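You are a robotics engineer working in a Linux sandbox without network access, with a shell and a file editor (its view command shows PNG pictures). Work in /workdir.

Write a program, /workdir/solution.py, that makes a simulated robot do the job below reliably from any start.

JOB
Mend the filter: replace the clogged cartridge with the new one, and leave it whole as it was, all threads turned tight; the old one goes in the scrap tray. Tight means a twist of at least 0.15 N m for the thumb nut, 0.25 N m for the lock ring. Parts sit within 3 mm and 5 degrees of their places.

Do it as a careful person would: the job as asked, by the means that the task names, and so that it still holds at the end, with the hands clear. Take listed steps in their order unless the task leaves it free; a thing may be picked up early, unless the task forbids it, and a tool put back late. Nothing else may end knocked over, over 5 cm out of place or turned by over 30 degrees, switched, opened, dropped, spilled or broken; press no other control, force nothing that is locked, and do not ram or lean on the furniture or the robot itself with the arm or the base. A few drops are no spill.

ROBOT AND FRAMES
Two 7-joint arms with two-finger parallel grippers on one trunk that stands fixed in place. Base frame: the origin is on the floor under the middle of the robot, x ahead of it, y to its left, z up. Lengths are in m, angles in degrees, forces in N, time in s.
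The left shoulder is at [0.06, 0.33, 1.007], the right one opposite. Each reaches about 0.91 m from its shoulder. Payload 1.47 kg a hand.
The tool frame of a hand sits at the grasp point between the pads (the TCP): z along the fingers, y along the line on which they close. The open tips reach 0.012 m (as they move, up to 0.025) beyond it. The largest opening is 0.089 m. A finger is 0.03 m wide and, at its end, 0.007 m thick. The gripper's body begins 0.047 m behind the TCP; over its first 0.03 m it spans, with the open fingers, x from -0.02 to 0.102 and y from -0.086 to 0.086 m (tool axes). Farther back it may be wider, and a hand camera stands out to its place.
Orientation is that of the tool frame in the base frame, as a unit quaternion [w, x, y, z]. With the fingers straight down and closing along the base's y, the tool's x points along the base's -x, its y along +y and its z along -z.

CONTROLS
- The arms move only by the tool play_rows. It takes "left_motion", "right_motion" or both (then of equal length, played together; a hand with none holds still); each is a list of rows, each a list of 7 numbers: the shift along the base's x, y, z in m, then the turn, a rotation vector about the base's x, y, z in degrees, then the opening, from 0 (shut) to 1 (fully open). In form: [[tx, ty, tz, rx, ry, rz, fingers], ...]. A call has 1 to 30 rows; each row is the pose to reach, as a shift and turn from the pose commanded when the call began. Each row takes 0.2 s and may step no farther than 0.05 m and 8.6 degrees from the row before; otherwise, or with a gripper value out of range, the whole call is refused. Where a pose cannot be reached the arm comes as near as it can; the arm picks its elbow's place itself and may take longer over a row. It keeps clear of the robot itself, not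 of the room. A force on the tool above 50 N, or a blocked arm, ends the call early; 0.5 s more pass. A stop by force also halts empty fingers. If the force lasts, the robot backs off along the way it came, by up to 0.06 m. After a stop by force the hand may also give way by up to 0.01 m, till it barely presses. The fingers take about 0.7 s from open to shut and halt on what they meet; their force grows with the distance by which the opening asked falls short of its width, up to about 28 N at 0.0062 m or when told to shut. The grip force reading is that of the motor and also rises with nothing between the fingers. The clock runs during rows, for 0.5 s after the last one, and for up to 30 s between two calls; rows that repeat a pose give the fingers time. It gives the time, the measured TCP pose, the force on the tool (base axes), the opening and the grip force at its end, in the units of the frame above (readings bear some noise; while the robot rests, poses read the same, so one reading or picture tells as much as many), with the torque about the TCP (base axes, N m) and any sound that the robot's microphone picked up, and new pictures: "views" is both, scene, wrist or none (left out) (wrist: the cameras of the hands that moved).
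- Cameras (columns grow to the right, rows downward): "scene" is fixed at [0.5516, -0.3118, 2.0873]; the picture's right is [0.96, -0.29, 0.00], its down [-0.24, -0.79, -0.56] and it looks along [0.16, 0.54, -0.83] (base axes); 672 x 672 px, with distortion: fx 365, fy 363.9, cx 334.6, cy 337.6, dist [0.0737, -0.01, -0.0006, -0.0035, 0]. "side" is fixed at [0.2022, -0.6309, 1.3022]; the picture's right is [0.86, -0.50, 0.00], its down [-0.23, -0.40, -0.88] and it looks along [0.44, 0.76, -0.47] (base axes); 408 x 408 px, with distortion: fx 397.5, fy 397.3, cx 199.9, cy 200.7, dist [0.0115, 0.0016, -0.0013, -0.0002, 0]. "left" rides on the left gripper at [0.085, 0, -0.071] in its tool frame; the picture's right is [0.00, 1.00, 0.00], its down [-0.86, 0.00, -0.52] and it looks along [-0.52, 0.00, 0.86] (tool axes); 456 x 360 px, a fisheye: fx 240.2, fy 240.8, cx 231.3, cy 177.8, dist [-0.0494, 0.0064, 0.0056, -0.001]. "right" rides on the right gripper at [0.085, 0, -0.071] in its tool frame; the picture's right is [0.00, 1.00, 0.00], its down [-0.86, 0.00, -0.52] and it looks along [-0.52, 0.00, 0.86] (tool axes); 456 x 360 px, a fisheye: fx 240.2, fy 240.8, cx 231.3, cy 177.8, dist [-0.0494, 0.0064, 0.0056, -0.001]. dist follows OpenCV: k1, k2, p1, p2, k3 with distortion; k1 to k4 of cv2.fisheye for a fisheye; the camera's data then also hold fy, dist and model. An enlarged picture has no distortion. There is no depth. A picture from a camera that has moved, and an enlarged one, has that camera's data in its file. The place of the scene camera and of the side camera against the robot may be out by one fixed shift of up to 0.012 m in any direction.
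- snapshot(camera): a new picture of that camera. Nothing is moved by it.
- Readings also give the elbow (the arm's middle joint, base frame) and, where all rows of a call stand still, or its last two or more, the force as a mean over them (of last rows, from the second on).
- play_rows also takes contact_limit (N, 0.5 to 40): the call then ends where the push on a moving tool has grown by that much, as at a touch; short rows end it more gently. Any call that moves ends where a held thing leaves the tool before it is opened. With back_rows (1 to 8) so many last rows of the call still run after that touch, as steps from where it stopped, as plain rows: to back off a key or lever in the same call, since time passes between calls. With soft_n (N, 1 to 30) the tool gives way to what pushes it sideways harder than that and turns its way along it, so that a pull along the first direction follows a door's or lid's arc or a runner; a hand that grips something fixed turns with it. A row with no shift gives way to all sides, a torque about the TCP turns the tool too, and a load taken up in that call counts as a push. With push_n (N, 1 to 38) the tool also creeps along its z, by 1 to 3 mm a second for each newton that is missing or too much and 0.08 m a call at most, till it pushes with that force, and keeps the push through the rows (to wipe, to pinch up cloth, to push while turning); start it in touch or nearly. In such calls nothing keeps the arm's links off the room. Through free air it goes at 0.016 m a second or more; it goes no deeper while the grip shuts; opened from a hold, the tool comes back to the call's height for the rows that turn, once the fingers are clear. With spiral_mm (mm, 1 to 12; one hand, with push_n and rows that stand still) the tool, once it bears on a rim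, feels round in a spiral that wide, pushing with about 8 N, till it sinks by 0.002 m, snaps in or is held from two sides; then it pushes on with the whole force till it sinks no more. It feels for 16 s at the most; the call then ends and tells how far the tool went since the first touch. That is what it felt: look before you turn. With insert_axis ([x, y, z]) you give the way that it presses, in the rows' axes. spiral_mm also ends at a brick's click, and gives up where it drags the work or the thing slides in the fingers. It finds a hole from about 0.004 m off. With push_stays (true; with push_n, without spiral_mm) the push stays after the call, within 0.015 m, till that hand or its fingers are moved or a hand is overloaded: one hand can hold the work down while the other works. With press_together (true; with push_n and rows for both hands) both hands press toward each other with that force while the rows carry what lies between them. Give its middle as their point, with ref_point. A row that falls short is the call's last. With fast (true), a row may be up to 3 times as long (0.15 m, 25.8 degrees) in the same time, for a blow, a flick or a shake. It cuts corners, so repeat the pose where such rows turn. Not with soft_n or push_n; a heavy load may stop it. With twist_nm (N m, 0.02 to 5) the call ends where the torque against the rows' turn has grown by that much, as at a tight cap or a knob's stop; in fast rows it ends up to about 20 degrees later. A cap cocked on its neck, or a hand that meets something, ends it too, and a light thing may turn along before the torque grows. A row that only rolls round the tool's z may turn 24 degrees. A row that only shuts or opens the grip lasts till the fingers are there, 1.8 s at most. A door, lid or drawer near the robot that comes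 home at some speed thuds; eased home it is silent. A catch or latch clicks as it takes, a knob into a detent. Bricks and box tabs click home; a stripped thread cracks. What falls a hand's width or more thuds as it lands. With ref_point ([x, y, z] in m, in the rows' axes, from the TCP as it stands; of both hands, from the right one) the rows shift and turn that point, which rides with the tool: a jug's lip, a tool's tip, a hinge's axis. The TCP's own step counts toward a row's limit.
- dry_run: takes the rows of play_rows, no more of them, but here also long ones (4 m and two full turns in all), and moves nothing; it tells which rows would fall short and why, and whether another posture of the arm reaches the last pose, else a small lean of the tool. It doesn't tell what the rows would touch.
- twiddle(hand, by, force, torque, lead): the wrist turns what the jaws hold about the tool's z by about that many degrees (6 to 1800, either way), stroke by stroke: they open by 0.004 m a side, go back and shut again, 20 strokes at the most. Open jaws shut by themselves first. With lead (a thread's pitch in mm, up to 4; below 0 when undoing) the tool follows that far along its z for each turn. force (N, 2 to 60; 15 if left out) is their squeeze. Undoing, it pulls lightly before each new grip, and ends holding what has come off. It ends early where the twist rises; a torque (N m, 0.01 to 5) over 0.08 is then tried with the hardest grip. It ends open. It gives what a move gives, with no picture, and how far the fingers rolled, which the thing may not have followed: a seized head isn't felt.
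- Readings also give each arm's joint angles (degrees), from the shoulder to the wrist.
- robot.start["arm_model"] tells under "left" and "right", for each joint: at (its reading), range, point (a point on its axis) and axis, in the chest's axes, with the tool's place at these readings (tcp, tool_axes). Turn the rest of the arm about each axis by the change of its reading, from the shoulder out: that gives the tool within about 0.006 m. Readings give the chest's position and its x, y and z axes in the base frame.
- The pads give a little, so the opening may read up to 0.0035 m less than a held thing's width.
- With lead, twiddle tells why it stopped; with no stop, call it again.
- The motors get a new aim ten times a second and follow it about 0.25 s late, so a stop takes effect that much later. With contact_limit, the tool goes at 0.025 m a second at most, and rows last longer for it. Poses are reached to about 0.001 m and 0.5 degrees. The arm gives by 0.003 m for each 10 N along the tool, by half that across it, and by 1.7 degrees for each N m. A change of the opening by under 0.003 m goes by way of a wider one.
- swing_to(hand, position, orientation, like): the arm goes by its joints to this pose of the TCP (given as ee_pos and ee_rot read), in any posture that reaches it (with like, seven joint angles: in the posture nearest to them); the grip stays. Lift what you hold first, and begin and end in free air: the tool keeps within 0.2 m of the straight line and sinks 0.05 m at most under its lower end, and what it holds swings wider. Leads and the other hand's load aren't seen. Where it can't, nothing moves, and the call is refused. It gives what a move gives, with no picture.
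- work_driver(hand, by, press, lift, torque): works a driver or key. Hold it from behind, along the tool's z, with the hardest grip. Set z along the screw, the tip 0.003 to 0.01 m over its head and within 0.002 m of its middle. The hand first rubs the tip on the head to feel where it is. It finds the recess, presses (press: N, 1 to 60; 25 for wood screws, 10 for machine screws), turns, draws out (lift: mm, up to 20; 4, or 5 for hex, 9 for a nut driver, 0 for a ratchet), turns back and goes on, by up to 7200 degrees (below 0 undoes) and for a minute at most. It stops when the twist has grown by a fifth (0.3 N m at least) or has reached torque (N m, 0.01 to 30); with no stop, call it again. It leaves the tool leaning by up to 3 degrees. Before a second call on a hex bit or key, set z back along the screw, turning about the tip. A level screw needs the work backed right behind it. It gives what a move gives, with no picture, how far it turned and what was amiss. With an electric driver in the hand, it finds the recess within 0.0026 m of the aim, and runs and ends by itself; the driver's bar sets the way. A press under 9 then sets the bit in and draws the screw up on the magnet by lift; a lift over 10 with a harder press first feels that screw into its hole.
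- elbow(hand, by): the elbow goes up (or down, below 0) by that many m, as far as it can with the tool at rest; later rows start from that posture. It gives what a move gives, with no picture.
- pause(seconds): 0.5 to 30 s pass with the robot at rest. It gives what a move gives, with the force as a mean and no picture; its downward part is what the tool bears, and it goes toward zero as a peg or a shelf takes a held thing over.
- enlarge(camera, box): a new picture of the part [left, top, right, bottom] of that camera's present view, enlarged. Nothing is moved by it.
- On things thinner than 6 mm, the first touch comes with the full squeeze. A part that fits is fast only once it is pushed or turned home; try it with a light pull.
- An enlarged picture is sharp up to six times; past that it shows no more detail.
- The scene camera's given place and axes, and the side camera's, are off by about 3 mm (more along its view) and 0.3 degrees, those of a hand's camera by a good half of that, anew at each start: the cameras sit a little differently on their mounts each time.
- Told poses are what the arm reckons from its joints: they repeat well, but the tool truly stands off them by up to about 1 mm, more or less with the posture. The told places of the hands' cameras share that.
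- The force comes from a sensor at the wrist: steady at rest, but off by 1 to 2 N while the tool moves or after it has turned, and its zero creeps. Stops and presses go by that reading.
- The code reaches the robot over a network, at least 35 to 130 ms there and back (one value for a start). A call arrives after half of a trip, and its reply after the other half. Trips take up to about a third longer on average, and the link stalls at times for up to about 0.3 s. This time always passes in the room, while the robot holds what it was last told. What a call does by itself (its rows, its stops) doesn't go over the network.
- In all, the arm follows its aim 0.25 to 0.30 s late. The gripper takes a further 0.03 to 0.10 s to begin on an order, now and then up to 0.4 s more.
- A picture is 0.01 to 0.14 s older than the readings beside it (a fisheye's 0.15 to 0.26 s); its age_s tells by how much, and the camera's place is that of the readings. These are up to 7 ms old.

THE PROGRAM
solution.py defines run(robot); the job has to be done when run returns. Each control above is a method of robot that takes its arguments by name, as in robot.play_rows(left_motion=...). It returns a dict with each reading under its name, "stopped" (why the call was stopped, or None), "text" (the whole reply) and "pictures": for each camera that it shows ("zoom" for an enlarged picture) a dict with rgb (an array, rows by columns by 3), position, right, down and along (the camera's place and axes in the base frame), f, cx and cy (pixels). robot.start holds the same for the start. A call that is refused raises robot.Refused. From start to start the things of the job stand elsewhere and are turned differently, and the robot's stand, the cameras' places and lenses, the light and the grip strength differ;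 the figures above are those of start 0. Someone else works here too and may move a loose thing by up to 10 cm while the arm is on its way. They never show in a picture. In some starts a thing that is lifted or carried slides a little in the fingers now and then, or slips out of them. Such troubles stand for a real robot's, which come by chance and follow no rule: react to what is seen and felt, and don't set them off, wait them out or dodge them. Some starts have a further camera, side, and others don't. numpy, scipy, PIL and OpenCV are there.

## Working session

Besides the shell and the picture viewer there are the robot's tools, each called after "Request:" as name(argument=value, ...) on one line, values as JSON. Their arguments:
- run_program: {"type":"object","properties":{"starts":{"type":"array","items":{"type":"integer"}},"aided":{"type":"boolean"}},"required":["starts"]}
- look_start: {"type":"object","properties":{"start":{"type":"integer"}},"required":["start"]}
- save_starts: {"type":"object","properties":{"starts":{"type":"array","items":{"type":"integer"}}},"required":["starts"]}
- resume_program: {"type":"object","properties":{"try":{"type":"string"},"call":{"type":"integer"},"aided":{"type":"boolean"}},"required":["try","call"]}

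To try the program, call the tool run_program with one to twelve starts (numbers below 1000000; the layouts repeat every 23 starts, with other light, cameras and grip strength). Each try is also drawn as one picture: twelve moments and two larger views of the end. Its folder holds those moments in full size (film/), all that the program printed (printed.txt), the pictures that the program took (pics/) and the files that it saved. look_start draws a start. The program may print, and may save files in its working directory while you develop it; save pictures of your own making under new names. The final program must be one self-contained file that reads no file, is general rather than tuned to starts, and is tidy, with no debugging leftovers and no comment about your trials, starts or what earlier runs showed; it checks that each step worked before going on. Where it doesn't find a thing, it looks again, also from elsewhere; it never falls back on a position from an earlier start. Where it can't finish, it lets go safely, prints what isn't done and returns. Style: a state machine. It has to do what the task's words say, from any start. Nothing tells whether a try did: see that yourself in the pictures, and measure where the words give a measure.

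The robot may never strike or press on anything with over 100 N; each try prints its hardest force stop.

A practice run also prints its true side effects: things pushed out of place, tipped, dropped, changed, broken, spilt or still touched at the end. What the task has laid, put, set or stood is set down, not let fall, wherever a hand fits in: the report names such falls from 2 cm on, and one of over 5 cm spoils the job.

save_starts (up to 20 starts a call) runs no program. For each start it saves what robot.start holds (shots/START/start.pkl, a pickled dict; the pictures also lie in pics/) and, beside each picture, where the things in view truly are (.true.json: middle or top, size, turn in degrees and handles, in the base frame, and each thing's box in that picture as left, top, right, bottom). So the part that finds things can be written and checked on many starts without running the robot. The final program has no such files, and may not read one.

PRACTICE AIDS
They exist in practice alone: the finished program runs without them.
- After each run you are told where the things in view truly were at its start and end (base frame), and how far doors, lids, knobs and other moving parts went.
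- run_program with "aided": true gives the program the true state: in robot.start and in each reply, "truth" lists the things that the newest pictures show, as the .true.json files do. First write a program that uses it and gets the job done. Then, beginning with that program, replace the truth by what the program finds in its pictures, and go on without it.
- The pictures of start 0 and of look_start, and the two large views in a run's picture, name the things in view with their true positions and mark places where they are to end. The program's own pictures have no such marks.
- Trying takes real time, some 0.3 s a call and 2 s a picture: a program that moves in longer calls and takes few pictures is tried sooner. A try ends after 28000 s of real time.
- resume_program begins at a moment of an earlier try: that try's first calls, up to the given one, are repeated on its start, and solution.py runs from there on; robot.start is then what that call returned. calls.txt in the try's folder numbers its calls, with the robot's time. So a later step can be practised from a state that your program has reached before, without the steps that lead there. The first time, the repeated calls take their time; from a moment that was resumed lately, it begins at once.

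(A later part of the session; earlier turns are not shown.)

```bash
cd /workdir; cat dev/p3_bench.py
```

```text
# ---------------------------------------------------------------------------------------------
# The bench and what stands on it
# ---------------------------------------------------------------------------------------------

CELL = 0.0025
CORNER = np.array([0.30, -0.60])


def plan_points(z):
    """A level grid over the bench."""
    cells = np.dstack(np.indices((340, 600))) * CELL + CORNER
    return np.dstack([cells, np.full(cells.shape[:2], z)])


def plan_view(picture, z):
    """The tones of a wide picture on the grid, and where it shows them clear of the fingers."""
    points = plan_points(z)
    return picture.sample(picture.tones, points), picture.shows(points)


def patches(mask, depth, width):
    """The connected patches of a mask that are at least that deep and wide, the largest first."""
    kernel = np.ones((int(depth / CELL) | 1, int(width / CELL) | 1), np.uint8)
    opened = cv2.morphologyEx(mask.astype(np.uint8), cv2.MORPH_OPEN, kernel)
    count, labels = cv2.connectedComponents(opened)
    return sorted((labels == label for label in range(1, count)), key=np.sum, reverse=True)


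def block_round(patch, bottom, top):
    """The smallest block that covers a patch of the grid."""
    centre, size, heading = cv2.minAreaRect(np.argwhere(patch).astype(np.float32))
    return Block(at_height(CORNER + CELL * np.array(centre), (bottom + top) / 2),
                 np.array([*(CELL * np.array(size)), top - bottom]) / 2, heading)


class Bench:
    """The table, the mat, the instruction card, the tray, the filter's head and the loose parts."""

    def __init__(self, picture):
        self.level = MAT_TOP
        tones, seen = plan_view(picture, self.level)
        warmth = (np.clip(tones[..., 0] + 0.5, 0, 1.4) * 180).astype(np.uint8)
        threshold, _ = cv2.threshold(warmth[seen], 0, 1, cv2.THRESH_OTSU)
        wood = seen & (warmth > threshold)
        solid_wood = np.any(patches(wood, 0.01, 0.04), axis=0)
        self.table = cv2.fillConvexPoly(np.zeros(seen.shape, np.uint8), cv2.convexHull(
            np.argwhere(solid_wood)[:, ::-1].astype(np.int32)), 1).astype(bool)
        things = patches(self.table & seen & ~solid_wood, 0.07, 0.07)
        if not things:
            raise Setback("the mat is not in view")
        self.mat = block_round(things[0], self.level - MAT_THICKNESS, self.level)
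        self.tone = np.median(tones[things[0]], axis=0)
        behind = (self.mat.beside(plan_points(self.level)) > 0.02) & (plan_points(0)[..., 0] > self.mat.centre[0])
        self.card = [step for patch in patches(self.table & seen & behind & ~solid_wood, 0.015, 0.09)[:1]
                     for step in self.ramp(patch)]
        self.tray = self.find_tray(picture)
        self.axis = self.find_filter(picture)
        self.heading = 0.0
        self.parts = {}

    def ramp(self, patch):
        """Steps that enclose a card which leans back from the near edge of a patch."""
        points = plan_points(self.level)[patch]
        back = min((block_round(patch, 0, 0).heading + 90 * quarter for quarter in range(4)),
                   key=lambda heading: abs(wrap(heading)))
        depth, side = points @ direction(back), points @ direction(back + 90)
        foot = depth.min() * direction(back) + (side.min() + side.max()) / 2 * direction(back + 90)
        return [Block(at_height(foot + (0.2 + 0.03 * step) * direction(back), self.level),
                      np.array([0.2, np.ptp(side) / 2, 0.065 * (step + 1)]), back) for step in range(4)]

    def find_tray(self, picture):
        """The red tray, or None if it is not wholly in view."""
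        tones, seen = plan_view(picture, self.level + 0.025)
        for patch in patches(seen & coloured("red", tones - self.tone), 0.005, 0.005)[:1]:
            tray = block_round(patch, self.level, self.level + 0.03)
            if 0.048 < min(tray.half[:2]) and 0.058 < max(tray.half[:2]) < 0.085:
                return tray
        return None

    def find_filter(self, picture):
        """Roughly where the filter stands, from the blue of its ring and head."""
        points = plan_points(self.level + RING.seat)
        tones, seen = plan_view(picture, points[0, 0, 2])
        blue = seen & coloured("blue", tones - self.tone) & (self.mat.beside(points) < 0)
        blur = cv2.GaussianBlur(blue.astype(np.float32), (0, 0), 0.02 / CELL)
        if blur.max() < 0.1:
            raise Setback("the filter is not in view")
        return at_height(points.reshape(-1, 3)[blur.argmax()], 0.0)

    def find_plate(self, picture):
        """Set the heading of the filter's plate, along which its fittings lie, from the plate's edges."""
        matcher = EdgeMatcher(picture, self.plate.centre)
        marks = np.linspace(-1, 1, 25)
        rim = np.array([(m, s, 1) for s in (-1, 1) for m in marks] + [(s, m, 1) for s in (-1, 1) for m in marks])

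        def agreement(heading):
            plate = replace(self.plate, heading=heading)
            points = plate.centre + (rim * plate.half) @ plate.axes.T
            tangents = np.repeat(plate.axes.T[:2], len(rim) // 2, axis=0)
            return matcher.agreement(points, matcher.normals(points, tangents), 3.0).mean()

        self.heading = max(range(0, 180, 2), key=agreement)

    def seated(self, kind, rise=0.0):
        """The part where it belongs on the filter, or that much higher."""
        return Part(kind, at_height(self.axis, self.level + kind.seat + rise), UP)

    @property
    def plate(self):
        return Block(at_height(self.axis, self.level + 0.006), np.array([0.08, 0.055, 0.006]), self.heading)

    @property
    def head(self):
        """Solids that enclose the filter's fittings, its head and all that is built up on it."""
        is_open = DOME in self.parts and not self.on_filter(self.parts[DOME])
        return [Block(at_height(self.axis, self.level + 0.022), np.array([0.055, 0.013, 0.022]), self.heading),
                Part(replace(RING, length=0.076), at_height(self.axis, self.level + 0.038), UP),
                *map(self.seated, (OLD, DISC, NUT) if is_open else (DOME,))]

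    @property
    def tray_walls(self):
        tray = self.tray
        return [Block(tray.centre + sign * (tray.half[i] - 0.003) * tray.axes[:, i],
                      np.where(np.arange(3) == i, 0.003, tray.half), tray.heading)
                for i, sign in product((0, 1), (-1, 1))]

    def on_filter(self, part):
        return gap(part.centre, self.axis) < 0.015

    def obstacles(self, without=None):
        """All that stands up from the bench, but for one part."""
        loose = [part for kind, part in self.parts.items() if kind is not without and not self.on_filter(part)]
        return [*self.head, *self.tray_walls, *self.card, *loose]

    def clearance(self, part):
        """How far a loose part is from all else; well below 0 it cannot be there."""
        radius = part.kind.radius
        core = part.centre + (part.spine - part.centre) * max(0.0, 1 - 2 * radius / part.kind.length)
        return min(solid.distance(core).min() for solid in self.obstacles(part.kind)) - radius

    def support(self, points, margin=0.0):
        """The height of what lies under the points, its edges widened by the margin."""
        height = np.full(np.shape(points)[:-1], self.level - MAT_THICKNESS)
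        for block, top in ((self.mat, self.level), (self.tray, self.level + 0.004), (self.plate, self.plate.top)):
            height = np.where(block.beside(points) < margin, top, height)
        return height

    def resting(self, kind, point, axis):
        """The part as it would rest at that place."""
        part = Part(kind, point, axis)
        return replace(part, centre=at_height(point, self.support(point) + part.depth))

    def restings(self, part, picture):
        """The part, and the same on each other surface nearby, as far as a picture cannot tell them apart."""
        floors = np.unique(self.support(part.centre + lattice(AHEAD, LEFT, 0.02, 0.01)))
        return [replace(part, centre=picture.behind(part.centre, floor + part.depth)) for floor in floors]

    def colour_share(self, part, picture):
        """How much of a part shows its colour. The clear dome is told by the ring, which may have slid up it."""
        if part.kind is DOME:
            return max(self.colour_share(ring_of(part, -slide), picture) for slide in (0.0, 0.015, 0.03))
        points = skin(part, picture.origin)
        if not len(points):
            return 0.0
        return coloured(part.kind.colour, picture.sample(picture.tones, points[None]) - self.tone).mean()

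    def verified(self, part, picture):
        """A fitted part, with a lower score if its colour or its place is wrong."""
        possible = picture.shows(part.centre) and self.clearance(part) > -0.9 * part.kind.radius
        return replace(part, score=possible * part.score * min(1.0, self.colour_share(part, picture) / 0.4))

    def hints(self, picture, kind, count=6):
        """Places in a wide picture with that part's colour and with edges that run in all directions."""
        points = plan_points(self.level)
        tones, seen = plan_view(picture, self.level)
        weight = np.where(self.plate.beside(points) < 0.015, 0.4, 1.0) * (seen & self.table)
        weight[abs(self.mat.beside(points)) < 0.008] *= 0.3
        for step in self.card[:1]:
            weight[step.beside(points) < 0.01] = 0
        sight = (picture.origin - points) / (picture.origin[2] - self.level)
        for solid, rise in [*product(self.head, np.arange(0, 0.17, 0.02)), *product(self.tray_walls, (0, 0.015, 0.03))]:
            near = np.linalg.norm(points + rise * sight - solid.centre, axis=2) < 0.09
            weight[near] *= solid.distance((points + rise * sight)[near]) > 0.006
        gx, gy = (cv2.Sobel(tones, cv2.CV_32F, *order) / 8 for order in ((1, 0), (0, 1)))
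        weight = weight / ((gx * gx + gy * gy).sum(2) + 0.05 ** 2)
        blur = 0.9 * kind.radius / CELL
        xx, xy, yy = (cv2.GaussianBlur(weight * term.sum(2), (0, 0), blur) for term in (gx * gx, gx * gy, gy * gy))
        colour = cv2.GaussianBlur(coloured(kind.colour, tones - self.tone).astype(float), (0, 0), blur)
        evidence = (xx + yy - np.hypot(xx - yy, 2 * xy)) * np.minimum(colour, 0.25) * 4
        for _ in range(count):
            if evidence.max() < 0.015:
                return
            place = points.reshape(-1, 3)[evidence.argmax()]
            evidence[np.linalg.norm(points - place, axis=2) < 0.05] = 0
            yield place
```

```bash
cd /workdir; cat dev/p2_vision.py dev/p4_hand.py
```

```text
# ---------------------------------------------------------------------------------------------
# Pictures and the fitting of round parts to their edges
# ---------------------------------------------------------------------------------------------

class Picture:
    """A hand camera's picture. mount is the camera's shift and turn from its told place, in tool axes."""

    def __init__(self, data, tool_axes, mount):
        self.data, self.tool_axes = data, tool_axes
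        self.remount(mount)

    def remount(self, mount):
        shift, turn = mount.reshape(2, 3) @ self.tool_axes.T
        self.origin = self.data["position"] + shift
        self.axes = Rotation.from_rotvec(turn).apply([self.data[key] for key in ("right", "down", "along")])

    @cached_property
    def rgb(self):
        return np.asarray(self.data["rgb"], np.float32)

    def project(self, points):
        local = (np.asarray(points) - self.origin) @ self.axes.T
        flat = local[..., :2] / np.maximum(local[..., 2:], 1e-3)
        if self.data.get("model") == "fisheye":
            radius = np.linalg.norm(flat, axis=-1, keepdims=True) + 1e-12
            angle = np.arctan(radius)
            flat = flat / radius * angle * np.polyval([*self.data["dist"][::-1], 1], angle ** 2)
        return flat * [self.data["f"], self.data.get("fy", self.data["f"])] + [self.data["cx"], self.data["cy"]]

    def scale(self, point):
        """Pixels for a millimetre at that point."""
        side = across(unit(point - self.origin))
        return np.mean([np.linalg.norm(self.project(point + 0.001 * s) - self.project(point)) for s in side])

    def behind(self, point, z):
        """The point at height z that lies on the same line of sight."""
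        return self.origin + (point - self.origin) * (z - self.origin[2]) / (point[2] - self.origin[2])

    def inside(self, pixels):
        height, width = self.rgb.shape[:2]
        return ((pixels > 2) & (pixels < [width - 3, height - 3])).all(axis=-1)

    def shows(self, points):
        """Whether the points are in the picture, and not behind the open fingers or at the fisheye's rim."""
        right, down, along = np.moveaxis((points - self.origin) @ self.axes.T, -1, 0)
        return (down < 0.14 * along) & (np.hypot(right, down) < 1.35 * along) & self.inside(self.project(points))

    def sample(self, image, points):
        """The values of an image of this picture's size at a 2-D array of points in the room."""
        return cv2.remap(image, self.project(points).astype(np.float32), None, cv2.INTER_LINEAR)

    @cached_property
    def tones(self):
        """Warmth, greenness and brightness, on log scales, so that light shifts them evenly."""
        red, green, blue = np.log(cv2.GaussianBlur(self.rgb, (0, 0), 1.0) + 4).transpose(2, 0, 1)
        return np.dstack([red - blue, green - (red + blue) / 2, (red + green + blue) / 3])

    @cached_property
    def edges(self):
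        """Edge points finer than a pixel, the angles of their normals and their strengths (0 to 1)."""
        red, green, blue = cv2.GaussianBlur(self.rgb, (0, 0), 1.2).transpose(2, 0, 1)
        light = (red + green + blue) / 3
        layers = np.dstack([light, 0.8 * (red - blue), 0.8 * (green - (red + blue) / 2)])
        gx, gy = (cv2.Sobel(layers, cv2.CV_32F, *order) / 8 for order in ((1, 0), (0, 1)))
        xx, xy, yy = (gx * gx).sum(2), (gx * gy).sum(2), (gy * gy).sum(2)
        angle = np.arctan2(2 * xy, xx - yy) / 2
        size = np.sqrt((xx + yy + np.hypot(xx - yy, 2 * xy)) / 2)
        normal = np.dstack([np.cos(angle), np.sin(angle)])
        grid = np.dstack(np.indices(size.shape)[::-1]).astype(np.float32)
        ahead, behind = (cv2.remap(size, grid + s * normal, None, cv2.INTER_LINEAR) for s in (1, -1))
        noise = np.percentile(size, 30)
        keep = (size >= ahead) & (size > behind) & (size > 2.5 * noise)
        shift = (behind - ahead)[keep] / (2 * (ahead + behind - 2 * size)[keep])
        strength = size[keep] / (size[keep] + 2 * noise + 0.008 * light[keep])
        return grid[keep] + shift[:, None] * normal[keep], angle[keep], strength


class EdgeMatcher:
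    """Finds the nearest edge of like direction in one picture; distances are in mm at the part."""

    def __init__(self, picture, near):
        self.picture = picture
        self.scale = picture.scale(near)
        self.pixels, angles, strengths = picture.edges
        self.tree = cKDTree(self.keys(self.pixels, angles, 1 - strengths))

    def keys(self, pixels, angles, weakness):
        columns = np.broadcast_arrays(pixels[..., 0] / self.scale, pixels[..., 1] / self.scale,
                                      np.cos(2 * angles), np.sin(2 * angles), 1.2 * weakness)
        return np.stack(columns, axis=-1)

    def normals(self, points, tangents):
        along = self.picture.project(points + 1e-4 * tangents) - self.picture.project(points)
        return np.arctan2(along[:, 0], -along[:, 1])

    def agreement(self, points, angles, spread):
        """How well outline points (any array of them) lie on edges, each from 0 to 1."""
        distance, _ = self.tree.query(self.keys(self.picture.project(points), angles, 0.0),
                                      distance_upper_bound=3 * spread)
        return np.exp(-0.5 * (distance / spread) ** 2)

    def pairs(self, points, tangents, spread):
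        """For each outline point: the edge point, the outline's normal and the pair's weight."""
        pixels, angles = self.picture.project(points), self.normals(points, tangents)
        distance, index = self.tree.query(self.keys(pixels, angles, 0.0))
        normal = np.stack([np.cos(angles), np.sin(angles)], axis=1)
        miss = ((self.pixels[index] - pixels) * normal).sum(1) / self.scale
        weight = np.exp(-0.5 * (miss / spread) ** 2 - 0.5 * (distance / (spread + 0.6)) ** 2)
        return self.pixels[index], normal, weight * self.picture.inside(pixels)

    def backing(self, points, tangents):
        """How well an outline lies on edges, from 0 to 1. Edges that all run one way count for little."""
        _, normals, weights = self.pairs(points, tangents, 0.4)
        return np.sqrt(abs(np.linalg.det((normals.T * weights) @ normals) / np.linalg.det(normals.T @ normals)))


def outline(part, eye):
    """Points and tangents of the rims and flanks of a part that are seen from the eye."""
    kind, (first, second) = part.kind, across(part.axis)
    turns = np.linspace(0, 2 * np.pi, 48, endpoint=False)[:, None]
    outward = np.cos(turns) * first + np.sin(turns) * second
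    round_about = np.cross(part.axis, outward)
    sight = eye - part.centre
    points, tangents = [], []
    for end in (1, -1):
        facing = end * sight @ part.axis > kind.length / 2 + 0.15 * np.linalg.norm(sight)
        seen = np.ones(len(turns), bool) if facing else outward @ sight > kind.radius
        points.append(part.point(end) + kind.radius * outward[seen])
        tangents.append(round_about[seen])
        if facing and kind.bore:
            points.append(part.point(end) + kind.bore * outward)
            tangents.append(round_about)
    sideways = sight - (sight @ part.axis) * part.axis
    cosine = kind.radius / np.linalg.norm(sideways)
    if cosine < 0.8 and kind.length:
        steps = np.linspace(-0.9, 0.9, int(kind.length / 0.003))[:, None]
        for side in (1, -1):
            flank = cosine * unit(sideways) + side * np.sqrt(1 - cosine ** 2) * np.cross(part.axis, unit(sideways))
            points.append(part.point(steps) + kind.radius * flank)
            tangents.append(np.tile(part.axis, (len(steps), 1)))
    return np.vstack(points), np.vstack(tangents)


def polish(part, matcher, shifts, turns):
    """Pull a part's outline onto the edges.

    Each of shifts (m) and turns (rotation vectors, degrees) is a way in which the part may differ
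    from the given pose, with the length of that difference which would be no surprise.
    """
    ways = np.array([[*s, 0, 0, 0] for s in shifts] + [[0, 0, 0, *np.radians(t)] for t in turns], float)

    def moved(amounts):
        change = amounts @ ways
        return Part(part.kind, part.centre + change[:3], Rotation.from_rotvec(change[3:]).apply(part.axis))

    picture, amounts = matcher.picture, np.zeros(len(ways))
    for spread in (1.5, 1.2, 1.0, 0.8, 0.6, 0.5, 0.4, 0.35, 0.35, 0.35):
        now = moved(amounts)
        points, tangents = outline(now, picture.origin)
        targets, normals, weights = matcher.pairs(points, tangents, spread)
        pixels = picture.project(points)
        nudged = points + 0.01 * (ways[:, None, :3] + np.cross(ways[:, None, 3:], points - now.centre))
        slopes = ((picture.project(nudged) - pixels) * normals).sum(2) / (0.01 * matcher.scale)
        misses = ((targets - pixels) * normals).sum(1) / matcher.scale
        weighted = 2 * slopes * weights
        amounts = amounts + np.linalg.solve(np.eye(len(ways)) + weighted @ slopes.T, weighted @ misses - amounts)
    result = moved(amounts)
    return replace(result, score=matcher.backing(*outline(result, picture.origin)))


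def scan(guesses, matcher, offsets, keep=4):
    """The best few of the guessed poses, each tried at all the offsets."""
    ranked = []
    for guess in guesses:
        points, tangents = (a[::2] for a in outline(guess, matcher.picture.origin))
        scores = matcher.agreement(points + offsets[:, None], matcher.normals(points, tangents), 1.2).mean(1)
        for _ in range(keep):
            best = np.argmax(scores)
            ranked.append(Part(guess.kind, guess.centre + offsets[best], guess.axis, scores[best]))
            scores[np.linalg.norm(offsets - offsets[best], axis=1) < 0.003] = 0
    return sorted(ranked, key=lambda part: -part.score)[:keep]


def lattice(first, second, reach, step=0.0015):
    """Offsets in the plane of two unit vectors, out to the reach."""
    marks = np.arange(-int(reach / step), int(reach / step) + 1) * step
    return np.array([a * first + b * second for a, b in product(marks, marks) if np.hypot(a, b) <= reach])


def locate(guesses, picture, reach):
    """The part that suits the picture best, within a level reach of one of the guessed poses."""
    matcher = EdgeMatcher(picture, guesses[0].centre)
    found = []
    for part in scan(guesses, matcher, lattice(AHEAD, LEFT, reach)):
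        shifts, turns = [0.003 * AHEAD, 0.003 * LEFT], []
        if abs(part.axis[2]) < 0.9998:
            shifts, turns = [*shifts, 0.002 * UP], [8 * UP, 4 * across(part.axis)[0]]
        found.append(polish(part, matcher, shifts, turns))
    return max(found, key=lambda part: part.score)


def shows_countersink(nut, picture):
    """Whether a standing nut has its underside up, where its bore is countersunk."""
    outward = np.array([direction(heading) for heading in range(0, 360, 10)])
    rim = at_height(nut.centre, nut.top) + COUNTERSINK * outward
    return EdgeMatcher(picture, nut.centre).backing(rim, np.cross(UP, outward)) > 0.42


def coloured(colour, tones):
    """Where tones, taken against the mat's, are of that colour."""
    warm, green, light = np.moveaxis(tones, -1, 0)
    return {"blue": (warm < -0.4) & (light > -1.8),
            "brass": (warm > 0.6) & (green > 0.11),
            "black": (light < -0.6) & (abs(warm) < 0.3),
            "brown": (warm > 0.4) & (abs(green) < 0.25) & (light < -0.3),
            "white": (abs(warm) < 0.3) & (abs(green) < 0.15) & (light > -0.8),
            "red": (warm > 0.7) & (green < -0.25)}[colour]


def skin(part, eye):
    """Points spread over the side of a part, and over the end of a flat one, where these face the eye."""
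    kind, (first, second) = part.kind, across(part.axis)
    turns = np.linspace(0, 2 * np.pi, 24, endpoint=False)[:, None]
    outward = np.cos(turns) * first + np.sin(turns) * second
    end = np.sign((eye - part.centre) @ part.axis)
    patches = [(part.point(along) + kind.radius * outward, outward) for along in (-0.7, -0.25, 0.25, 0.7)]
    if kind.flat:
        patches.append((part.point(end) + (0.6 * kind.radius + 0.4 * kind.bore) * outward, end * part.axis))
    return np.vstack([points[(unit(eye - part.centre) * normals).sum(-1) * np.ones(len(points)) > 0.2]
                      for points, normals in patches])


# ---------------------------------------------------------------------------------------------
# The hand
# ---------------------------------------------------------------------------------------------

FULLY_OPEN = 0.089
FINGERTIP = 0.025
PAD = 0.017
CARRYING_STRIDE = 0.016


@dataclass(frozen=True)
class Pose:
    """A tool pose with a level closing line.

    At pitch 0 the fingers point level along the heading, with the camera on top. At pitch 90 they
    point down, with the camera on the heading's side.
    """
    position: np.ndarray
    heading: float
    pitch: float

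    @cached_property
    def axes(self):
        level, sine, cosine = direction(self.heading), np.sin(np.radians(self.pitch)), np.cos(np.radians(self.pitch))
        x, z = sine * level + cosine * UP, cosine * level - sine * UP
        return np.column_stack([x, np.cross(z, x), z])

    def shifted(self, shift):
        return replace(self, position=self.position + shift)

    def at(self, z):
        return replace(self, position=at_height(self.position, z))

    def is_near(self, other, distance, angle):
        return (np.linalg.norm(self.position - other.position) < distance
                and np.hypot(self.heading - other.heading, self.pitch - other.pitch) < angle)

    def place(self, points):
        """Points given in tool axes, in the room."""
        return self.position + points @ self.axes.T

    def to_room(self, part):
        return replace(part, centre=self.place(part.centre), axis=self.axes @ part.axis)

    def to_tool(self, part):
        return replace(part, centre=(part.centre - self.position) @ self.axes, axis=part.axis @ self.axes)


def pose_with(tool_point, point, heading, pitch):
    """The pose that brings a point given in tool axes to a point in the room."""
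    pose = Pose(point, heading, pitch)
    return pose.shifted(-pose.axes @ tool_point)


@lru_cache
def hand_shape(least=0.0, most=0.0):
    """Points on the fingers as they go between two openings, on the gripper's body, the camera and the wrist."""
    inner, outer = least / 2, most / 2
    boxes = [((-0.015, 0.015), (inner, outer + 0.007), (0.004, FINGERTIP)),
             ((-0.015, 0.015), (inner, outer + 0.013), (-0.018, 0.004)),
             ((-0.015, 0.015), (inner, outer + 0.032), (-0.045, -0.018)),
             ((-0.020, 0.020), (0.0, max(0.052, outer + 0.042)), (-0.090, -0.045)),
             ((-0.038, 0.038), (0.0, 0.052), (-0.170, -0.080)),
             ((-0.060, -0.030), (0.0, 0.025), (-0.120, -0.075)),
             ((0.020, 0.080), (0.0, 0.015), (-0.130, -0.085)),
             ((0.068, 0.103), (0.0, 0.018), (-0.100, -0.058)),
             ((-0.055, 0.055), (0.0, 0.060), (-0.300, -0.170))]
    points = []
    for box in boxes:
        marks = [np.linspace(low, high, min(7, 2 + int((high - low) / 0.007))) for low, high in box]
        points += [p for p in product(*marks) if any(value in ends for value, ends in zip(p, box))]
    return np.vstack([points, np.multiply(points, [1, -1, 1])])


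class Hand:
    """One arm. It keeps track of the commanded pose, of which the rows are offsets, and of its load."""

    def __init__(self, robot, side):
        self.robot, self.side, self.reply = robot, side, robot.start
        self.shoulder = np.add(robot.start["chest position"], robot.start["arm_model"][side]["point"][0])
        self.mirror = np.array([1, np.sign(self.shoulder[1]), 1])
        self.opening = FULLY_OPEN
        self.mount = np.zeros(6)
        self.load = None
        self.take_measured_pose(0.0)
        self.lens = robot.start["pictures"][side]
        self.lens_place = (self.lens["position"] - self.aim) @ self.aim_axes
        self.lens_axes = {key: self.lens[key] @ self.aim_axes for key in ("right", "down", "along")}

    def read(self, name):
        return np.array(self.reply[f"{self.side}_{name}"], float)

    @property
    def position(self):
        return self.read("ee_pos")

    @property
    def axes(self):
        return Rotation.from_quat(np.roll(self.read("ee_rot"), -1)).as_matrix()

    @property
    def width(self):
        return float(self.read("gripper_width"))

    @property
    def has_lost_load(self):
        return self.load is not None and self.width < self.load.kind.radius

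    def outward(self, point):
        return heading_of(point - self.shoulder)

    def spare_reach(self, pose):
        """How much the arm has to spare; its wrist is behind the TCP and off the tool's axis."""
        x, y, z = (pose.place(-0.247 * UP) - self.shoulder) @ pose.axes
        return 0.649 - np.hypot(np.hypot(x, y) - 0.076, z)

    def note_command(self, pose):
        self.pose, self.aim, self.aim_axes = pose, pose.position, pose.axes

    def take_measured_pose(self, heading):
        """Go on from where the hand is. Its heading is counted to within half a turn of the given one."""
        self.aim, self.aim_axes = self.position, self.axes
        x, y, z = self.aim_axes.T
        self.pose = Pose(self.aim, heading + wrap(heading_of(y) + 90 - heading), np.degrees(np.arctan2(-z[2], x[2])))

    def rows(self, poses, opening):
        rows, last = [], np.zeros(3)
        for pose in poses:
            turn = Rotation.from_matrix(pose.axes @ self.aim_axes.T).as_rotvec(degrees=True)
            if np.linalg.norm(turn - last) > 180:
                turn = turn - 360 * unit(turn)
            last = turn
            rows.append([*map(float, pose.position - self.aim), *map(float, turn), min(1.0, opening / FULLY_OPEN)])
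        return {f"{self.side}_motion": rows}

    def steps(self, waypoints, stride, turn):
        """Poses from the present one through the waypoints, with a short rest at each."""
        poses, start = [], self.pose
        for goal in waypoints:
            shift = goal.position - start.position
            swivel, tilt = goal.heading - start.heading, goal.pitch - start.pitch
            count = int(max(np.linalg.norm(shift) / stride, np.hypot(swivel, tilt) / turn)) + 1
            poses += [Pose(start.position + share * shift, start.heading + share * swivel, start.pitch + share * tilt)
                      for share in np.arange(1, count + 1) / count] + [goal]
            start = goal
        return poses

    def reaches(self, waypoints):
        """Whether the arm, from its present posture, can follow these waypoints."""
        return "fall short" not in self.robot.dry_run(**self.rows(self.steps(waypoints, 0.4, 45), self.opening))["text"]

    def play(self, poses, **limits):
        """Play poses as rows. Tells whether one of the limits (of force or twist) ended the motion."""
        for first in range(0, len(poses), 30):
            batch = poses[first:first + 30]
            self.reply = self.robot.play_rows(**self.rows(batch, self.opening), **limits)
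            stopped = self.reply["stopped"]
            if stopped or "out of reach" in self.reply["text"]:
                self.take_measured_pose((self.pose.heading + batch[-1].heading) / 2)
            else:
                self.note_command(batch[-1])
            if self.load and "left the tool" in (stopped or ""):
                self.reply = self.robot.pause(seconds=1.0)
            if self.has_lost_load:
                raise Setback(f"the {self.load.kind.name} slipped out")
            if stopped and limits:
                return True
            if stopped or not self.pose.is_near(batch[-1], 0.004, 5):
                raise Setback(f"the {self.side} arm did not get there")
        return False

    def correct_drift(self):
        """Each landing is a little off, so the aim takes only a share of what is measured in free air."""
        if np.linalg.norm(self.read("contact_force")) < 2.5:
            self.aim = self.aim + 0.3 * (self.position - self.aim)
            error = Rotation.from_matrix(self.axes @ self.aim_axes.T).as_rotvec()
            self.aim_axes = Rotation.from_rotvec(0.3 * error).as_matrix() @ self.aim_axes

    def move(self, *waypoints, stride=0.035, turn=8.0):
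        start = self.pose.position
        self.play(self.steps(waypoints, min(stride, CARRYING_STRIDE) if self.load else stride, turn))
        if np.linalg.norm(self.pose.position - start) > 0.01:
            self.correct_drift()

    def feel(self, goal, force=4.0, stride=0.005):
        """Move gently; tells whether a touch came first. The command then stays on the line of the motion."""
        line = unit(goal.position - self.pose.position)
        touched = self.play(self.steps([goal], stride, 8.0), contact_limit=force)
        if touched:
            self.note_command(goal.shifted(line * ((self.position - goal.position) @ line)))
        return touched

    def wiggle(self):
        """Push down lightly, feeling round in a spiral, till the load sinks no more."""
        self.note_command(self.pose)
        self.play([self.pose] * 2, push_n=4.0, spiral_mm=3.0, insert_axis=[0.0, 0.0, -1.0])
        self.take_measured_pose(self.pose.heading)

    def set_opening(self, opening):
        if opening != self.opening:
            self.opening = opening
            self.play([self.pose])

    def shut_on(self, kind):
        """Shut the fingers. Tells whether they hold something as wide as that part."""
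        self.set_opening(0.0)
        return abs(self.width - 2 * kind.radius + 0.001) < 0.004

    def release(self):
        self.load = None
        if self.opening == 0:
            self.set_opening(min(FULLY_OPEN, self.width + 0.018))

    def swing(self, pose, posture):
        """Go by the joints, to take up the posture nearest to the given joint angles."""
        quaternion = np.roll(Rotation.from_matrix(pose.axes).as_quat(), 1)
        self.reply = self.robot.swing_to(hand=self.side, position=pose.position.tolist(),
                                         orientation=quaternion.tolist(), like=list(posture))
        self.note_command(pose)
        if self.reply["stopped"] or np.linalg.norm(self.position - pose.position) > 0.004:
            self.take_measured_pose(pose.heading)
            raise Setback(f"the {self.side} arm did not get there")

    def snapshot(self):
        return Picture(self.robot.snapshot(camera=self.side)["pictures"][self.side], self.axes, self.mount)

    def look(self, point, radius):
        """An enlarged picture of all that is within the radius of a point."""
        told = {key: self.axes @ axis for key, axis in self.lens_axes.items()}
        wide = Picture({**self.lens, **told, "position": self.position + self.axes @ self.lens_place},
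                       self.axes, self.mount)
        half = int(np.clip(1000 * radius * wide.scale(point), 30, 150))
        middle = np.clip(wide.project(point), half, np.array(wide.rgb.shape[1::-1]) - half).astype(int)
        reply = self.robot.enlarge(camera=self.side, box=[*(middle - half).tolist(), *(middle + half).tolist()])
        return Picture(reply["pictures"]["zoom"], self.axes, self.mount)

    def calibrate(self, pictures, tips):
        """Find how the camera sits, from sightings of one point at a known height. Gives that point."""
        pixels = [picture.project(tip) for picture, tip in zip(pictures, tips)]

        def misfit(values):
            misses = [values[2:5] / 0.002, values[5:] / np.radians(0.2)]
            for picture, pixel, tip in zip(pictures, pixels, tips):
                picture.remount(values[2:])
                misses.append((picture.project(at_height(values, tip[2])) - pixel) / picture.scale(tip) / 0.15)
            return np.concatenate(misses)

        fit = least_squares(misfit, np.r_[np.mean(tips, axis=0)[:2], self.mount], x_scale=0.001)
        if fit.cost > 60:
            raise Setback("the views of the rod do not agree")
        self.mount = fit.x[2:]
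        return at_height(fit.x, 0.0)
```

```bash
cd /workdir; cat dev/p5_work.py
```

```text
# ---------------------------------------------------------------------------------------------
# Finding, taking and setting down parts
# ---------------------------------------------------------------------------------------------

OVERVIEWS = [(0.53, 0.18, 1.12), (0.58, 0.42, 1.12), (0.56, -0.05, 1.12), (0.42, 0.18, 1.16)]
REST = (0.30, 0.42, 1.15)
OVER_HAND = (15, -20, 0, 100, 0, 50, 15)
FROM_THE_SIDE = (82, 101, -67, 138, 18, -59, 88)
ALOFT = 1.03
RING_HANG = 0.0105
PITCHES = (30, 40, 50, 60, 70, 90, 110, 120)
DETOUR = 5.0


def clear_opening(kind):
    return 2 * kind.radius + (0.016 if kind in (NUT, DISC) else 0.02)


def opening_for(load):
    """The opening that goes round a part, given in tool axes; it is wider if the part lies askew."""
    return round(min(FULLY_OPEN, clear_opening(load.kind) + 0.05 * abs(load.axis[1])), 3)


def hand_round(load):
    """The hand's shape, in tool axes, as it opens or shuts round a part."""
    return hand_shape(2 * load.kind.radius, opening_for(load))


def fits_rod(load, pitch):
    """Whether a part held that way can go on to the rod without another grip."""
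    if load.axis @ Pose(UP, 0.0, pitch).axes[2] < 0.99:
        return False
    return abs(pitch - 90) < 3 and abs(load.centre[0]) < 0.004 if load.kind.flat else 35 < pitch < 78


def righting(load):
    """The best way to set a load down: the quarter turns that it then is from upright, the pitch, and the load."""
    options = []
    for way, quarters in product(load.ways, (0, 1, -1, 2)):
        exact = wrap(np.degrees(np.arctan2(-way.axis[2], way.axis[0])) + 90 * quarters)
        if 15 < exact < 132:
            options.append((abs(quarters), np.clip(exact, 27.0, 120.0), way))
    return min(options, key=lambda option: option[0])


def cheapest(options, work_out):
    """Yield (cost, pose) by rising cost. Options are (cost, *choices); work_out(*choices) gives (surcharge, pose)."""
    heap = [(cost, index, None) for index, (cost, *_) in enumerate(options)]
    heapify(heap)
    while heap and heap[0][0] < np.inf:
        cost, index, pose = heappop(heap)
        if pose:
            yield cost, pose
        else:
            surcharge, pose = work_out(*options[index][1:])
            heappush(heap, (cost + surcharge, index, pose))


class Worker:
    """The skills of one hand at the bench."""

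    def __init__(self, hand):
        self.hand, self.bench = hand, None
        self.failed_grips, self.finds = [], []

    def room(self, points, kind):
        """The least distance of points on the hand from all on the bench but one part; -1 if they are too low."""
        low = points[points[:, 2] < self.bench.level + 0.02]
        if (low[:, 2] < self.bench.support(low, 0.003) + 0.001).any():
            return -1.0
        return min(solid.distance(points[points[:, 2] < solid.top + 0.03]).min(initial=1.0)
                   for solid in self.bench.obstacles(kind))

    def over(self, pose, load=None):
        """The pose raised so that hand and load pass over the filter, and drawn in if it then is out of reach."""
        lowest, load = pose.place(hand_shape())[:, 2].min(), load or self.hand.load
        if load:
            part = pose.to_room(load)
            lowest = min(lowest, part.centre[2] - part.depth - 0.005 - RING_HANG * (part.kind is DOME))
        raised = pose.shifted(UP * max(0.0, self.bench.seated(DOME).top + 0.012 - lowest))
        shortfall = max(0.0, 0.003 - self.hand.spare_reach(raised))
        return raised.shifted(-1.1 * shortfall * direction(self.hand.outward(pose.position)))

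    def route(self, goal):
        """Up, across and down; or straight on, if the goal is next to the hand."""
        start = self.hand.pose
        if start.at(goal.position[2]).is_near(goal, 0.02, 12):
            return [goal]
        return [self.over(start), self.over(goal), goal]

    def awkwardness(self, pose, load, shut=False):
        """The cost of a pose at a part, for being near to other things or to the end of the arm's reach."""
        if self.hand.spare_reach(pose) < 0.004:
            return np.inf
        room = self.room(pose.place(hand_shape() if shut else hand_round(load)), load.kind)
        spare = self.hand.spare_reach(self.over(pose, load))
        return 300 * max(0.0, 0.025 - room) + 30 * max(0.0, 0.03 - spare) if room > 0.001 else np.inf

    def choose(self, ranked):
        """The first of the ranked poses that the arm can go to from its present posture, or None."""
        return next((pose for _, pose in islice(ranked, 25) if self.hand.reaches(self.route(pose))), None)

    def withdraw(self):
        """Bring the hand up and back, to where it is free to swing."""
        hand = self.hand
        if hand.pose.position[2] < ALOFT:
            clear = self.over(hand.pose)
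            back = max(0.0, gap(clear.position, hand.shoulder) - 0.5) * direction(hand.outward(clear.position))
            hand.move(clear, clear.shifted(-back).at(ALOFT))

    def go_aloft(self, place):
        """Swing to a high place on the hand's own side, from which its camera looks straight down."""
        self.withdraw()
        self.hand.swing(Pose(self.hand.mirror * place, 0.0, 60.0), OVER_HAND)

    def overview(self, place=OVERVIEWS[0]):
        self.go_aloft(place)
        self.hand.set_opening(FULLY_OPEN)
        return self.hand.snapshot()

    def recognise(self, kind, picture, place):
        """The part near that place: standing, lying or, if it is flat and that fits much better, leaning."""
        bench, found = self.bench, []
        lying = [direction(heading) for heading in np.arange(0, 180, min(15, 0.8 / kind.length))]
        leaning = [unit(UP + slope * direction(heading)) for slope in (0.4, 0.8) for heading in range(0, 360, 40)]
        for axes in ([UP], lying, leaning) if kind.flat else ([UP], lying):
            guesses = [bench.resting(kind, place, axis) for axis in axes]
            guesses = [replace(guess, centre=picture.behind(place, guess.centre[2])) for guess in guesses]
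            part = locate(guesses, picture, 0.02 + kind.length / 3)
            if part.lying:
                part = max(part, part.flipped(), key=lambda way: bench.colour_share(way, picture))
            part.centre = picture.behind(part.centre, bench.support(part.centre, 0.004) + part.depth)
            found.append((0.85 * part.tilted if axes is leaning else 1.0, bench.verified(part, picture)))
        return max(found, key=lambda pair: pair[0] * pair[1].score)[1]

    def candidates(self, kind):
        """What may be that part, as seen from one place after another."""
        for viewpoint in OVERVIEWS:
            picture = self.overview(viewpoint)
            self.bench.tray = self.bench.find_tray(picture) or self.bench.tray
            for place in self.bench.hints(picture, kind):
                yield self.recognise(kind, self.hand.look(place, 0.05 + kind.length / 2), place)

    def search(self, kind):
        """Look over the bench till the part is seen beyond doubt, or else take the best of all that was seen.

        What was found at the same place before, to no avail, is trusted less each time.
        """
        self.bench.parts.pop(kind, None)
        likely = []
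        for part in self.candidates(kind):
            part.score *= 0.8 ** sum(old.kind is kind and gap(old.centre, part.centre) < 0.02 for old in self.finds)
            likely += [part] * bool(part.score > 0.3)
            if part.score > 0.55:
                break
        if not likely:
            raise Setback(f"the {kind.name} is nowhere to be seen")
        part = self.bench.parts[kind] = max(likely, key=lambda part: part.score)
        self.finds.append(part)
        return part

    def sight(self, part):
        """Look closely at a part and note where it is. Gives None, and forgets it, if it is not there."""
        mark = ring_of(part) if part.kind is DOME and part.upright else part
        picture = self.hand.look(mark.centre, mark.kind.radius + mark.kind.length / 4 + 0.025)
        found = max((locate([guess], picture, 0.015) for guess in self.bench.restings(mark, picture)),
                    key=lambda candidate: candidate.score)
        part = Part(part.kind, part.centre + found.centre - mark.centre, found.axis, found.score)
        self.bench.parts.pop(part.kind, None)
        if self.bench.verified(part, picture).score < 0.3:
            return None
        if not part.tilted:
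            part.axis = -UP if part.kind is NUT and shows_countersink(part, picture) else UP
        self.bench.parts[part.kind] = part
        return part

    def grip_on(self, part, heading, pitch, offset=(0.0, 0.0)):
        """The pose in which the pads meet the part, that far off their middle, clear of what it rests on."""
        kind = part.kind
        upward = part.axis if kind is DOME else UP * (not part.lying)
        pose = pose_with(np.array([*offset, PAD]), part.centre + kind.hold * upward, heading, pitch)
        tips = pose.place(hand_round(pose.to_tool(part)))
        tips = tips[np.argsort(tips[:, 2])[:12]]
        return pose.shifted(UP * max(0.0, (self.bench.support(tips, 0.003) + 0.0015 - tips[:, 2]).max()))

    def grips(self, part):
        """The ways to take a loose part, as (cost, pose) by rising cost.

        Best is a grip that can go on to the rod, or one that lets the part be turned nearer to upright.
        Any other grip is a detour by way of a better place.
        """
        kind, outward = part.kind, self.hand.outward(part.centre)
        if part.tilted:
            swivels = {wrap(heading_of(part.axis) + turn + skew - outward): 1.5 * DETOUR * bool(skew)
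                       for turn, skew in product((0, 180), (0, -30, 30))}
        else:
            swivels = dict.fromkeys(range(-135, 136, 15), 0.0)
        best_pitch = kind.pitch if part.upright else 115

        def work_out(heading, pitch, offset):
            pose = self.grip_on(part, heading, pitch, offset)
            load = pose.to_tool(part)
            on_pads = (abs(load.spine[:, 0]) < 0.013) & (load.spine[:, 2] < FINGERTIP - 0.001)
            if on_pads.mean() * kind.length < 0.003:
                return np.inf, pose
            helps = fits_rod(load, pitch) if part.upright and not part.tilted else righting(load)[0] < 2 - part.tilted
            failures = sum(pose.is_near(old, 0.01, 12) for old in self.failed_grips)
            return self.awkwardness(pose, load) + DETOUR * (failures + (not helps)), pose

        offsets = product((0, -0.008, 0.008) if kind.flat else (0,),
                          (0, -0.006, 0.006, -0.012, 0.012) if part.lying else (0, -0.006, 0.006))
        return cheapest([(swivels[swivel] + abs(swivel) / 150 + abs(pitch - best_pitch) / 40
                          + np.abs(offset) @ (200, 500), outward + swivel, pitch, offset) for swivel, pitch, offset
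                         in product(swivels, PITCHES, offsets)], work_out)

    def note_grip(self, part):
        """The part is now the hand's load; the fingers have brought it to their middle."""
        load = self.hand.pose.to_tool(part)
        self.hand.load = replace(load, centre=load.centre * [1, 0, 1], axis=unit(load.axis * [1, 0, 1]))
        self.bench.parts.pop(part.kind, None)
        self.failed_grips, self.finds = [], []

    def take(self, part, grip):
        """From above it, lower the open fingers round a part and shut them."""
        hand = self.hand
        blocked = hand.feel(grip) and hand.position[2] > grip.position[2] + 0.003
        if blocked or not (hand.shut_on(part.kind) or part.lying and hand.width > 2 * part.kind.radius):
            self.bench.parts.pop(part.kind, None)
            self.failed_grips.append(grip)
            raise Setback(f"the fingers missed the {part.kind.name}")
        self.note_grip(part)

    def take_from_filter(self, part):
        hand, heading = self.hand, self.hand.outward(part.centre)
        hand.set_opening(clear_opening(part.kind))
        hand.move(*self.route(self.over(self.grip_on(part, heading, part.kind.pitch))))
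        self.find_axis()
        part = self.bench.parts[part.kind]
        self.take(part, self.grip_on(part, heading, part.kind.pitch))

    def take_from_bench(self, part):
        """Go to a loose part, and take it if a close look shows it where it was thought to be."""
        hand, grip = self.hand, self.choose(self.grips(part))
        if grip is None:
            return self.rake(part)
        load = grip.to_tool(part)
        hand.set_opening(opening_for(load))
        hand.move(*self.route(grip.shifted(0.055 * UP)))
        seen = self.sight(part)
        if seen and np.linalg.norm(seen.centre - part.centre) < 0.006 and seen.axis @ part.axis > 0.9:
            swivel = wrap(heading_of(seen.axis) - heading_of(part.axis)) if part.lying else 0.0
            grip = pose_with(load.centre, seen.centre, grip.heading + swivel, grip.pitch).at(grip.position[2])
            hand.move(grip.shifted(0.055 * UP))
            self.take(seen, grip)

    def rake(self, part):
        """Draw a part that cannot be gripped toward the open, with the shut fingertips on its top."""
        hand, bench = self.hand, self.bench

        def openness(shift):
            return sum(min(bench.clearance(replace(part, centre=part.centre + share * shift)), 0.03)
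                       for share in (0.3, 0.6, 1.0)) - 0.2 * gap(part.centre + shift, hand.shoulder)

        def work_out(heading, pitch):
            edge = np.array([0.015 * np.sign(pitch - 90), 0.0, FINGERTIP])
            pose = pose_with(edge, at_height(part.centre + 0.2 * way, part.top), heading, pitch)
            return sum(self.awkwardness(end, pose.to_tool(part), shut=True) for end in (pose, pose.shifted(way))), pose

        way = max((0.022 * direction(heading) for heading in range(0, 360, 15)), key=openness)
        pose = self.choose(cheapest([(abs(swivel) / 150, hand.outward(part.centre) + swivel, pitch)
                                     for swivel, pitch in product(range(-135, 136, 15), PITCHES)], work_out))
        if pose is None:
            self.search(part.kind)
            raise Setback(f"the {part.kind.name} cannot be reached")
        hand.set_opening(FULLY_OPEN)
        hand.move(*self.route(self.over(pose)))
        seen = self.sight(part)
        if seen and gap(seen.centre, part.centre) < 0.003:
            hand.set_opening(0.0)
            hand.move(pose.shifted(0.025 * UP))
            if hand.feel(pose.shifted(-0.006 * UP), force=3.0, stride=0.003):
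                hand.move(hand.pose.shifted(-0.001 * UP), hand.pose.shifted(way - 0.001 * UP), stride=0.003)
            hand.move(self.over(hand.pose), stride=0.02)
            hand.set_opening(FULLY_OPEN)
            self.sight(bench.resting(part.kind, part.centre + way / 2, part.axis))

    def whereabouts(self, kind):
        return self.bench.parts.get(kind) or self.search(kind)

    def pick(self, kind):
        """Take a part from wherever it is."""
        for _ in range(5):
            if self.hand.load:
                return
            part = self.whereabouts(kind)
            (self.take_from_filter if self.bench.on_filter(part) else self.take_from_bench)(part)
        if not self.hand.load:
            raise Setback(f"the {kind.name} keeps eluding the hand")

    def lift(self):
        """Raise the load, at first gently, in case something holds it."""
        if self.hand.feel(self.hand.pose.shifted(0.015 * UP), force=7.0):
            part = self.bench.parts[self.hand.load.kind] = self.hand.pose.to_room(self.hand.load)
            self.hand.release()
            raise (Stuck if self.bench.on_filter(part) else Setback)(f"the {part.kind.name} does not come free")
        self.hand.move(self.over(self.hand.pose), stride=0.025)

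    def setting(self, place, swivel, pitch):
        """The pose that has the load resting at that place, or as near to resting as the fingers let it."""
        load, heading = self.hand.load, self.hand.outward(place) + swivel
        resting = self.bench.resting(load.kind, place, Pose(place, heading, pitch).axes @ load.axis)
        pose = pose_with(load.centre, resting.centre, heading, pitch)
        floor = resting.centre[2] - resting.depth
        return pose.shifted(UP * max(0.0, floor + 0.0012 - pose.place(hand_shape())[:, 2].min()))

    def settled(self, pose):
        """The load as it comes to rest when it is let go in that pose."""
        part = pose.to_room(self.hand.load)
        return self.bench.resting(part.kind, part.centre, unit(part.axis * ([1, 1, 0] if part.lying else UP)))

    def parking_places(self):
        """Free places on the mat, with their costs: best are those near the filter but clear of all things."""
        bench = self.bench
        places = plan_points(bench.level + 0.005)[::8, ::8].reshape(-1, 3)
        places = places[(bench.mat.beside(places) < -0.035) & (bench.tray.beside(places) > 0.04)
                        & (bench.plate.beside(places) > 0.035)]
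        room = np.min([solid.distance(places) for solid in bench.obstacles()], axis=0)
        plate, edge = bench.plate.beside(places), -bench.mat.beside(places)
        far = np.linalg.norm((places - self.hand.shoulder)[:, :2], axis=1) - (0.64 if self.hand.load.kind.flat else 0.7)
        shortfalls = np.maximum(0, [0.1 - room, 0.06 - edge, 0.11 - edge, 0.06 - plate, far])
        return zip([30, 30, 6, 30, 40] @ shortfalls + 3 * np.linalg.norm(places - bench.axis, axis=1), places)

    def set_down(self, pose):
        """Lower the load till it rests, let go, and look that it stayed."""
        hand, part = self.hand, self.settled(pose)
        hand.move(*self.route(pose.shifted((0.02 + part.kind.length / 4) * UP)))
        hand.feel(pose.shifted(-0.012 * UP), force=3.0, stride=0.003)
        hand.release()
        hand.move(pose.shifted(0.055 * UP), stride=0.02)
        self.sight(part)

    def park(self):
        """Set the load down on the mat, as near to upright as the grip allows, where it is easy to take again."""
        hand = self.hand
        _, pitch, hand.load = righting(hand.load)

        def work_out(place, swivel):
            pose = self.setting(place, swivel, pitch)
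            part = self.settled(pose)
            cost = self.awkwardness(pose, hand.load) if self.bench.clearance(part) > 0.02 else np.inf
            return cost + (cost < np.inf and next(self.grips(part), [4 * DETOUR])[0]), pose

        pose = self.choose(cheapest([(cost + abs(swivel) / 150, place, swivel) for (cost, place), swivel
                                     in product(self.parking_places(), range(-120, 121, 40))], work_out))
        if pose is None:
            self.go_aloft(OVERVIEWS[0])
            raise Setback(f"no way was found to set the {hand.load.kind.name} down")
        self.set_down(pose)

    def scrap(self):
        """Set the load down in the tray, after a fresh look at where that is; failing that, on the mat."""
        hand, bench = self.hand, self.bench
        outward = hand.outward(bench.tray.centre)
        hand.move(*self.route(self.over(Pose(bench.tray.centre - 0.14 * direction(outward), outward, OLD.pitch))))
        bench.tray = bench.find_tray(hand.snapshot()) or bench.tray
        _, pitch, hand.load = righting(hand.load)

        def work_out(short, swivel):
            pose = self.setting(bench.tray.centre - short * direction(outward), swivel, pitch)
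            return self.awkwardness(pose, hand.load) / 3, pose

        pose = self.choose(cheapest([(40 * short + abs(swivel) / 150, short, swivel) for short, swivel
                                     in product((0.0, 0.012, 0.024), range(-90, 91, 15))], work_out))
        if pose is None:
            return self.park()
        self.set_down(pose)

    def find_axis(self, picture=None):
        """Note where the rod is, as the filter may have crept.

        The nut or disc on top leads to the rod's tip, and stands in for it if that is hidden.
        """
        bench, tip = self.bench, self.bench.seated(TIP)
        picture = picture or self.hand.look(tip.centre, 0.03)
        stack = [part for part in bench.parts.values() if bench.on_filter(part)]
        top = max((part for part in stack if part.kind.flat), key=lambda part: part.top, default=tip)
        mark = locate([top], picture, 0.012)
        if top.top < tip.top + 0.002:
            tip = locate([replace(tip, centre=at_height(mark.centre, tip.top))], picture, 0.0016)
            mark = tip if tip.score > 0.55 and gap(tip.centre, mark.centre) < 0.003 else mark
        if mark.score > 0.55:
            bench.axis = at_height(mark.centre, 0.0)
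            bench.parts.update({part.kind: replace(part, centre=bench.axis + part.centre * UP) for part in stack})

    def measure_load(self, picture, hang):
        """The load, in tool axes, as a picture shows it; the dome is told by its ring."""
        pose = self.hand.pose
        load = pose.to_room(self.hand.load)
        load.centre += self.hand.position - pose.position
        mark = ring_of(load, hang) if load.kind is DOME else load
        found = locate([mark], picture, 0.006)
        return replace(self.hand.load, centre=self.hand.load.centre + (found.centre - mark.centre) @ pose.axes,
                       score=found.score)

    def thread_on(self, kind, insist):
        """Take a standing part and lower it over the rod till it rests. Tells whether it got there."""
        hand, bench = self.hand, self.bench
        self.pick(kind)
        if not fits_rod(hand.load, hand.pose.pitch):
            self.lift()
            return False
        picture = hand.look(hand.pose.place(hand.load.centre), kind.radius + kind.length / 4 + 0.02)
        hand.load = taken = self.measure_load(picture, 0.0)
        self.lift()
        seat, outward = bench.seated(kind), hand.outward(bench.axis)
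        aside = (0.012 + (RING if kind is DOME else kind).radius) * direction(outward)
        hover = self.over(pose_with(taken.centre, seat.centre - aside, outward, hand.pose.pitch))
        hand.move(*self.route(hover))
        picture = hand.look(bench.seated(TIP).centre - aside / 2 + 0.02 * UP, 0.035 + kind.length / 4)
        self.find_axis(picture)
        held = self.measure_load(picture, RING_HANG)
        slid = np.linalg.norm(held.centre - taken.centre) > (0.002 if kind.flat else 0.003)
        if (slid or held.score < 0.5 * taken.score) and not insist:
            return False
        return self.lower_on(pose_with(held.centre, bench.seated(kind, kind.travel).centre, outward, hand.pose.pitch))

    def lower_on(self, goal):
        """Lower the load down the rod, or raise it again if it does not come to rest at the goal."""
        hand = self.hand
        hand.move(goal.at(hand.pose.position[2]))
        if not hand.feel(goal.shifted(0.012 * UP)):
            hand.feel(goal.shifted(-0.005 * UP), stride=0.002)
        for _ in range(2):
            if hand.position[2] > goal.position[2] + 0.002:
                hand.wiggle()
        if abs(hand.position[2] - goal.position[2]) < 0.0035:
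            return True
        hand.move(self.over(hand.pose), stride=0.02)
        return False

    def misfit(self, kind):
        """By how much a part's top on the filter is too high, felt with the fingertips astride the rod."""
        hand = self.hand
        pose = pose_with(FINGERTIP * UP, self.bench.seated(kind).point(1), hand.outward(self.bench.axis), 90.0)
        above = self.over(pose.shifted(0.02 * UP))
        hand.move(*self.route(above))
        hand.set_opening(2 * kind.bore + 0.003 if kind.bore else 0.0)
        if not hand.feel(pose.shifted(0.005 * UP), force=3.0):
            hand.feel(pose.shifted(-0.01 * UP), force=3.0, stride=0.002)
        excess = hand.position[2] - pose.position[2] + 0.0005
        hand.move(above)
        return excess

    def is_seated(self, kind):
        """Let go and feel whether a part is in its seat. It is noted as on the filter if it is found there at all."""
        self.hand.release()
        self.hand.move(self.over(self.hand.pose), stride=0.025)
        excess = self.misfit(kind)
        if excess > -0.005:
            self.bench.parts[kind] = self.bench.seated(kind, excess)
        return abs(excess) < 0.002
```

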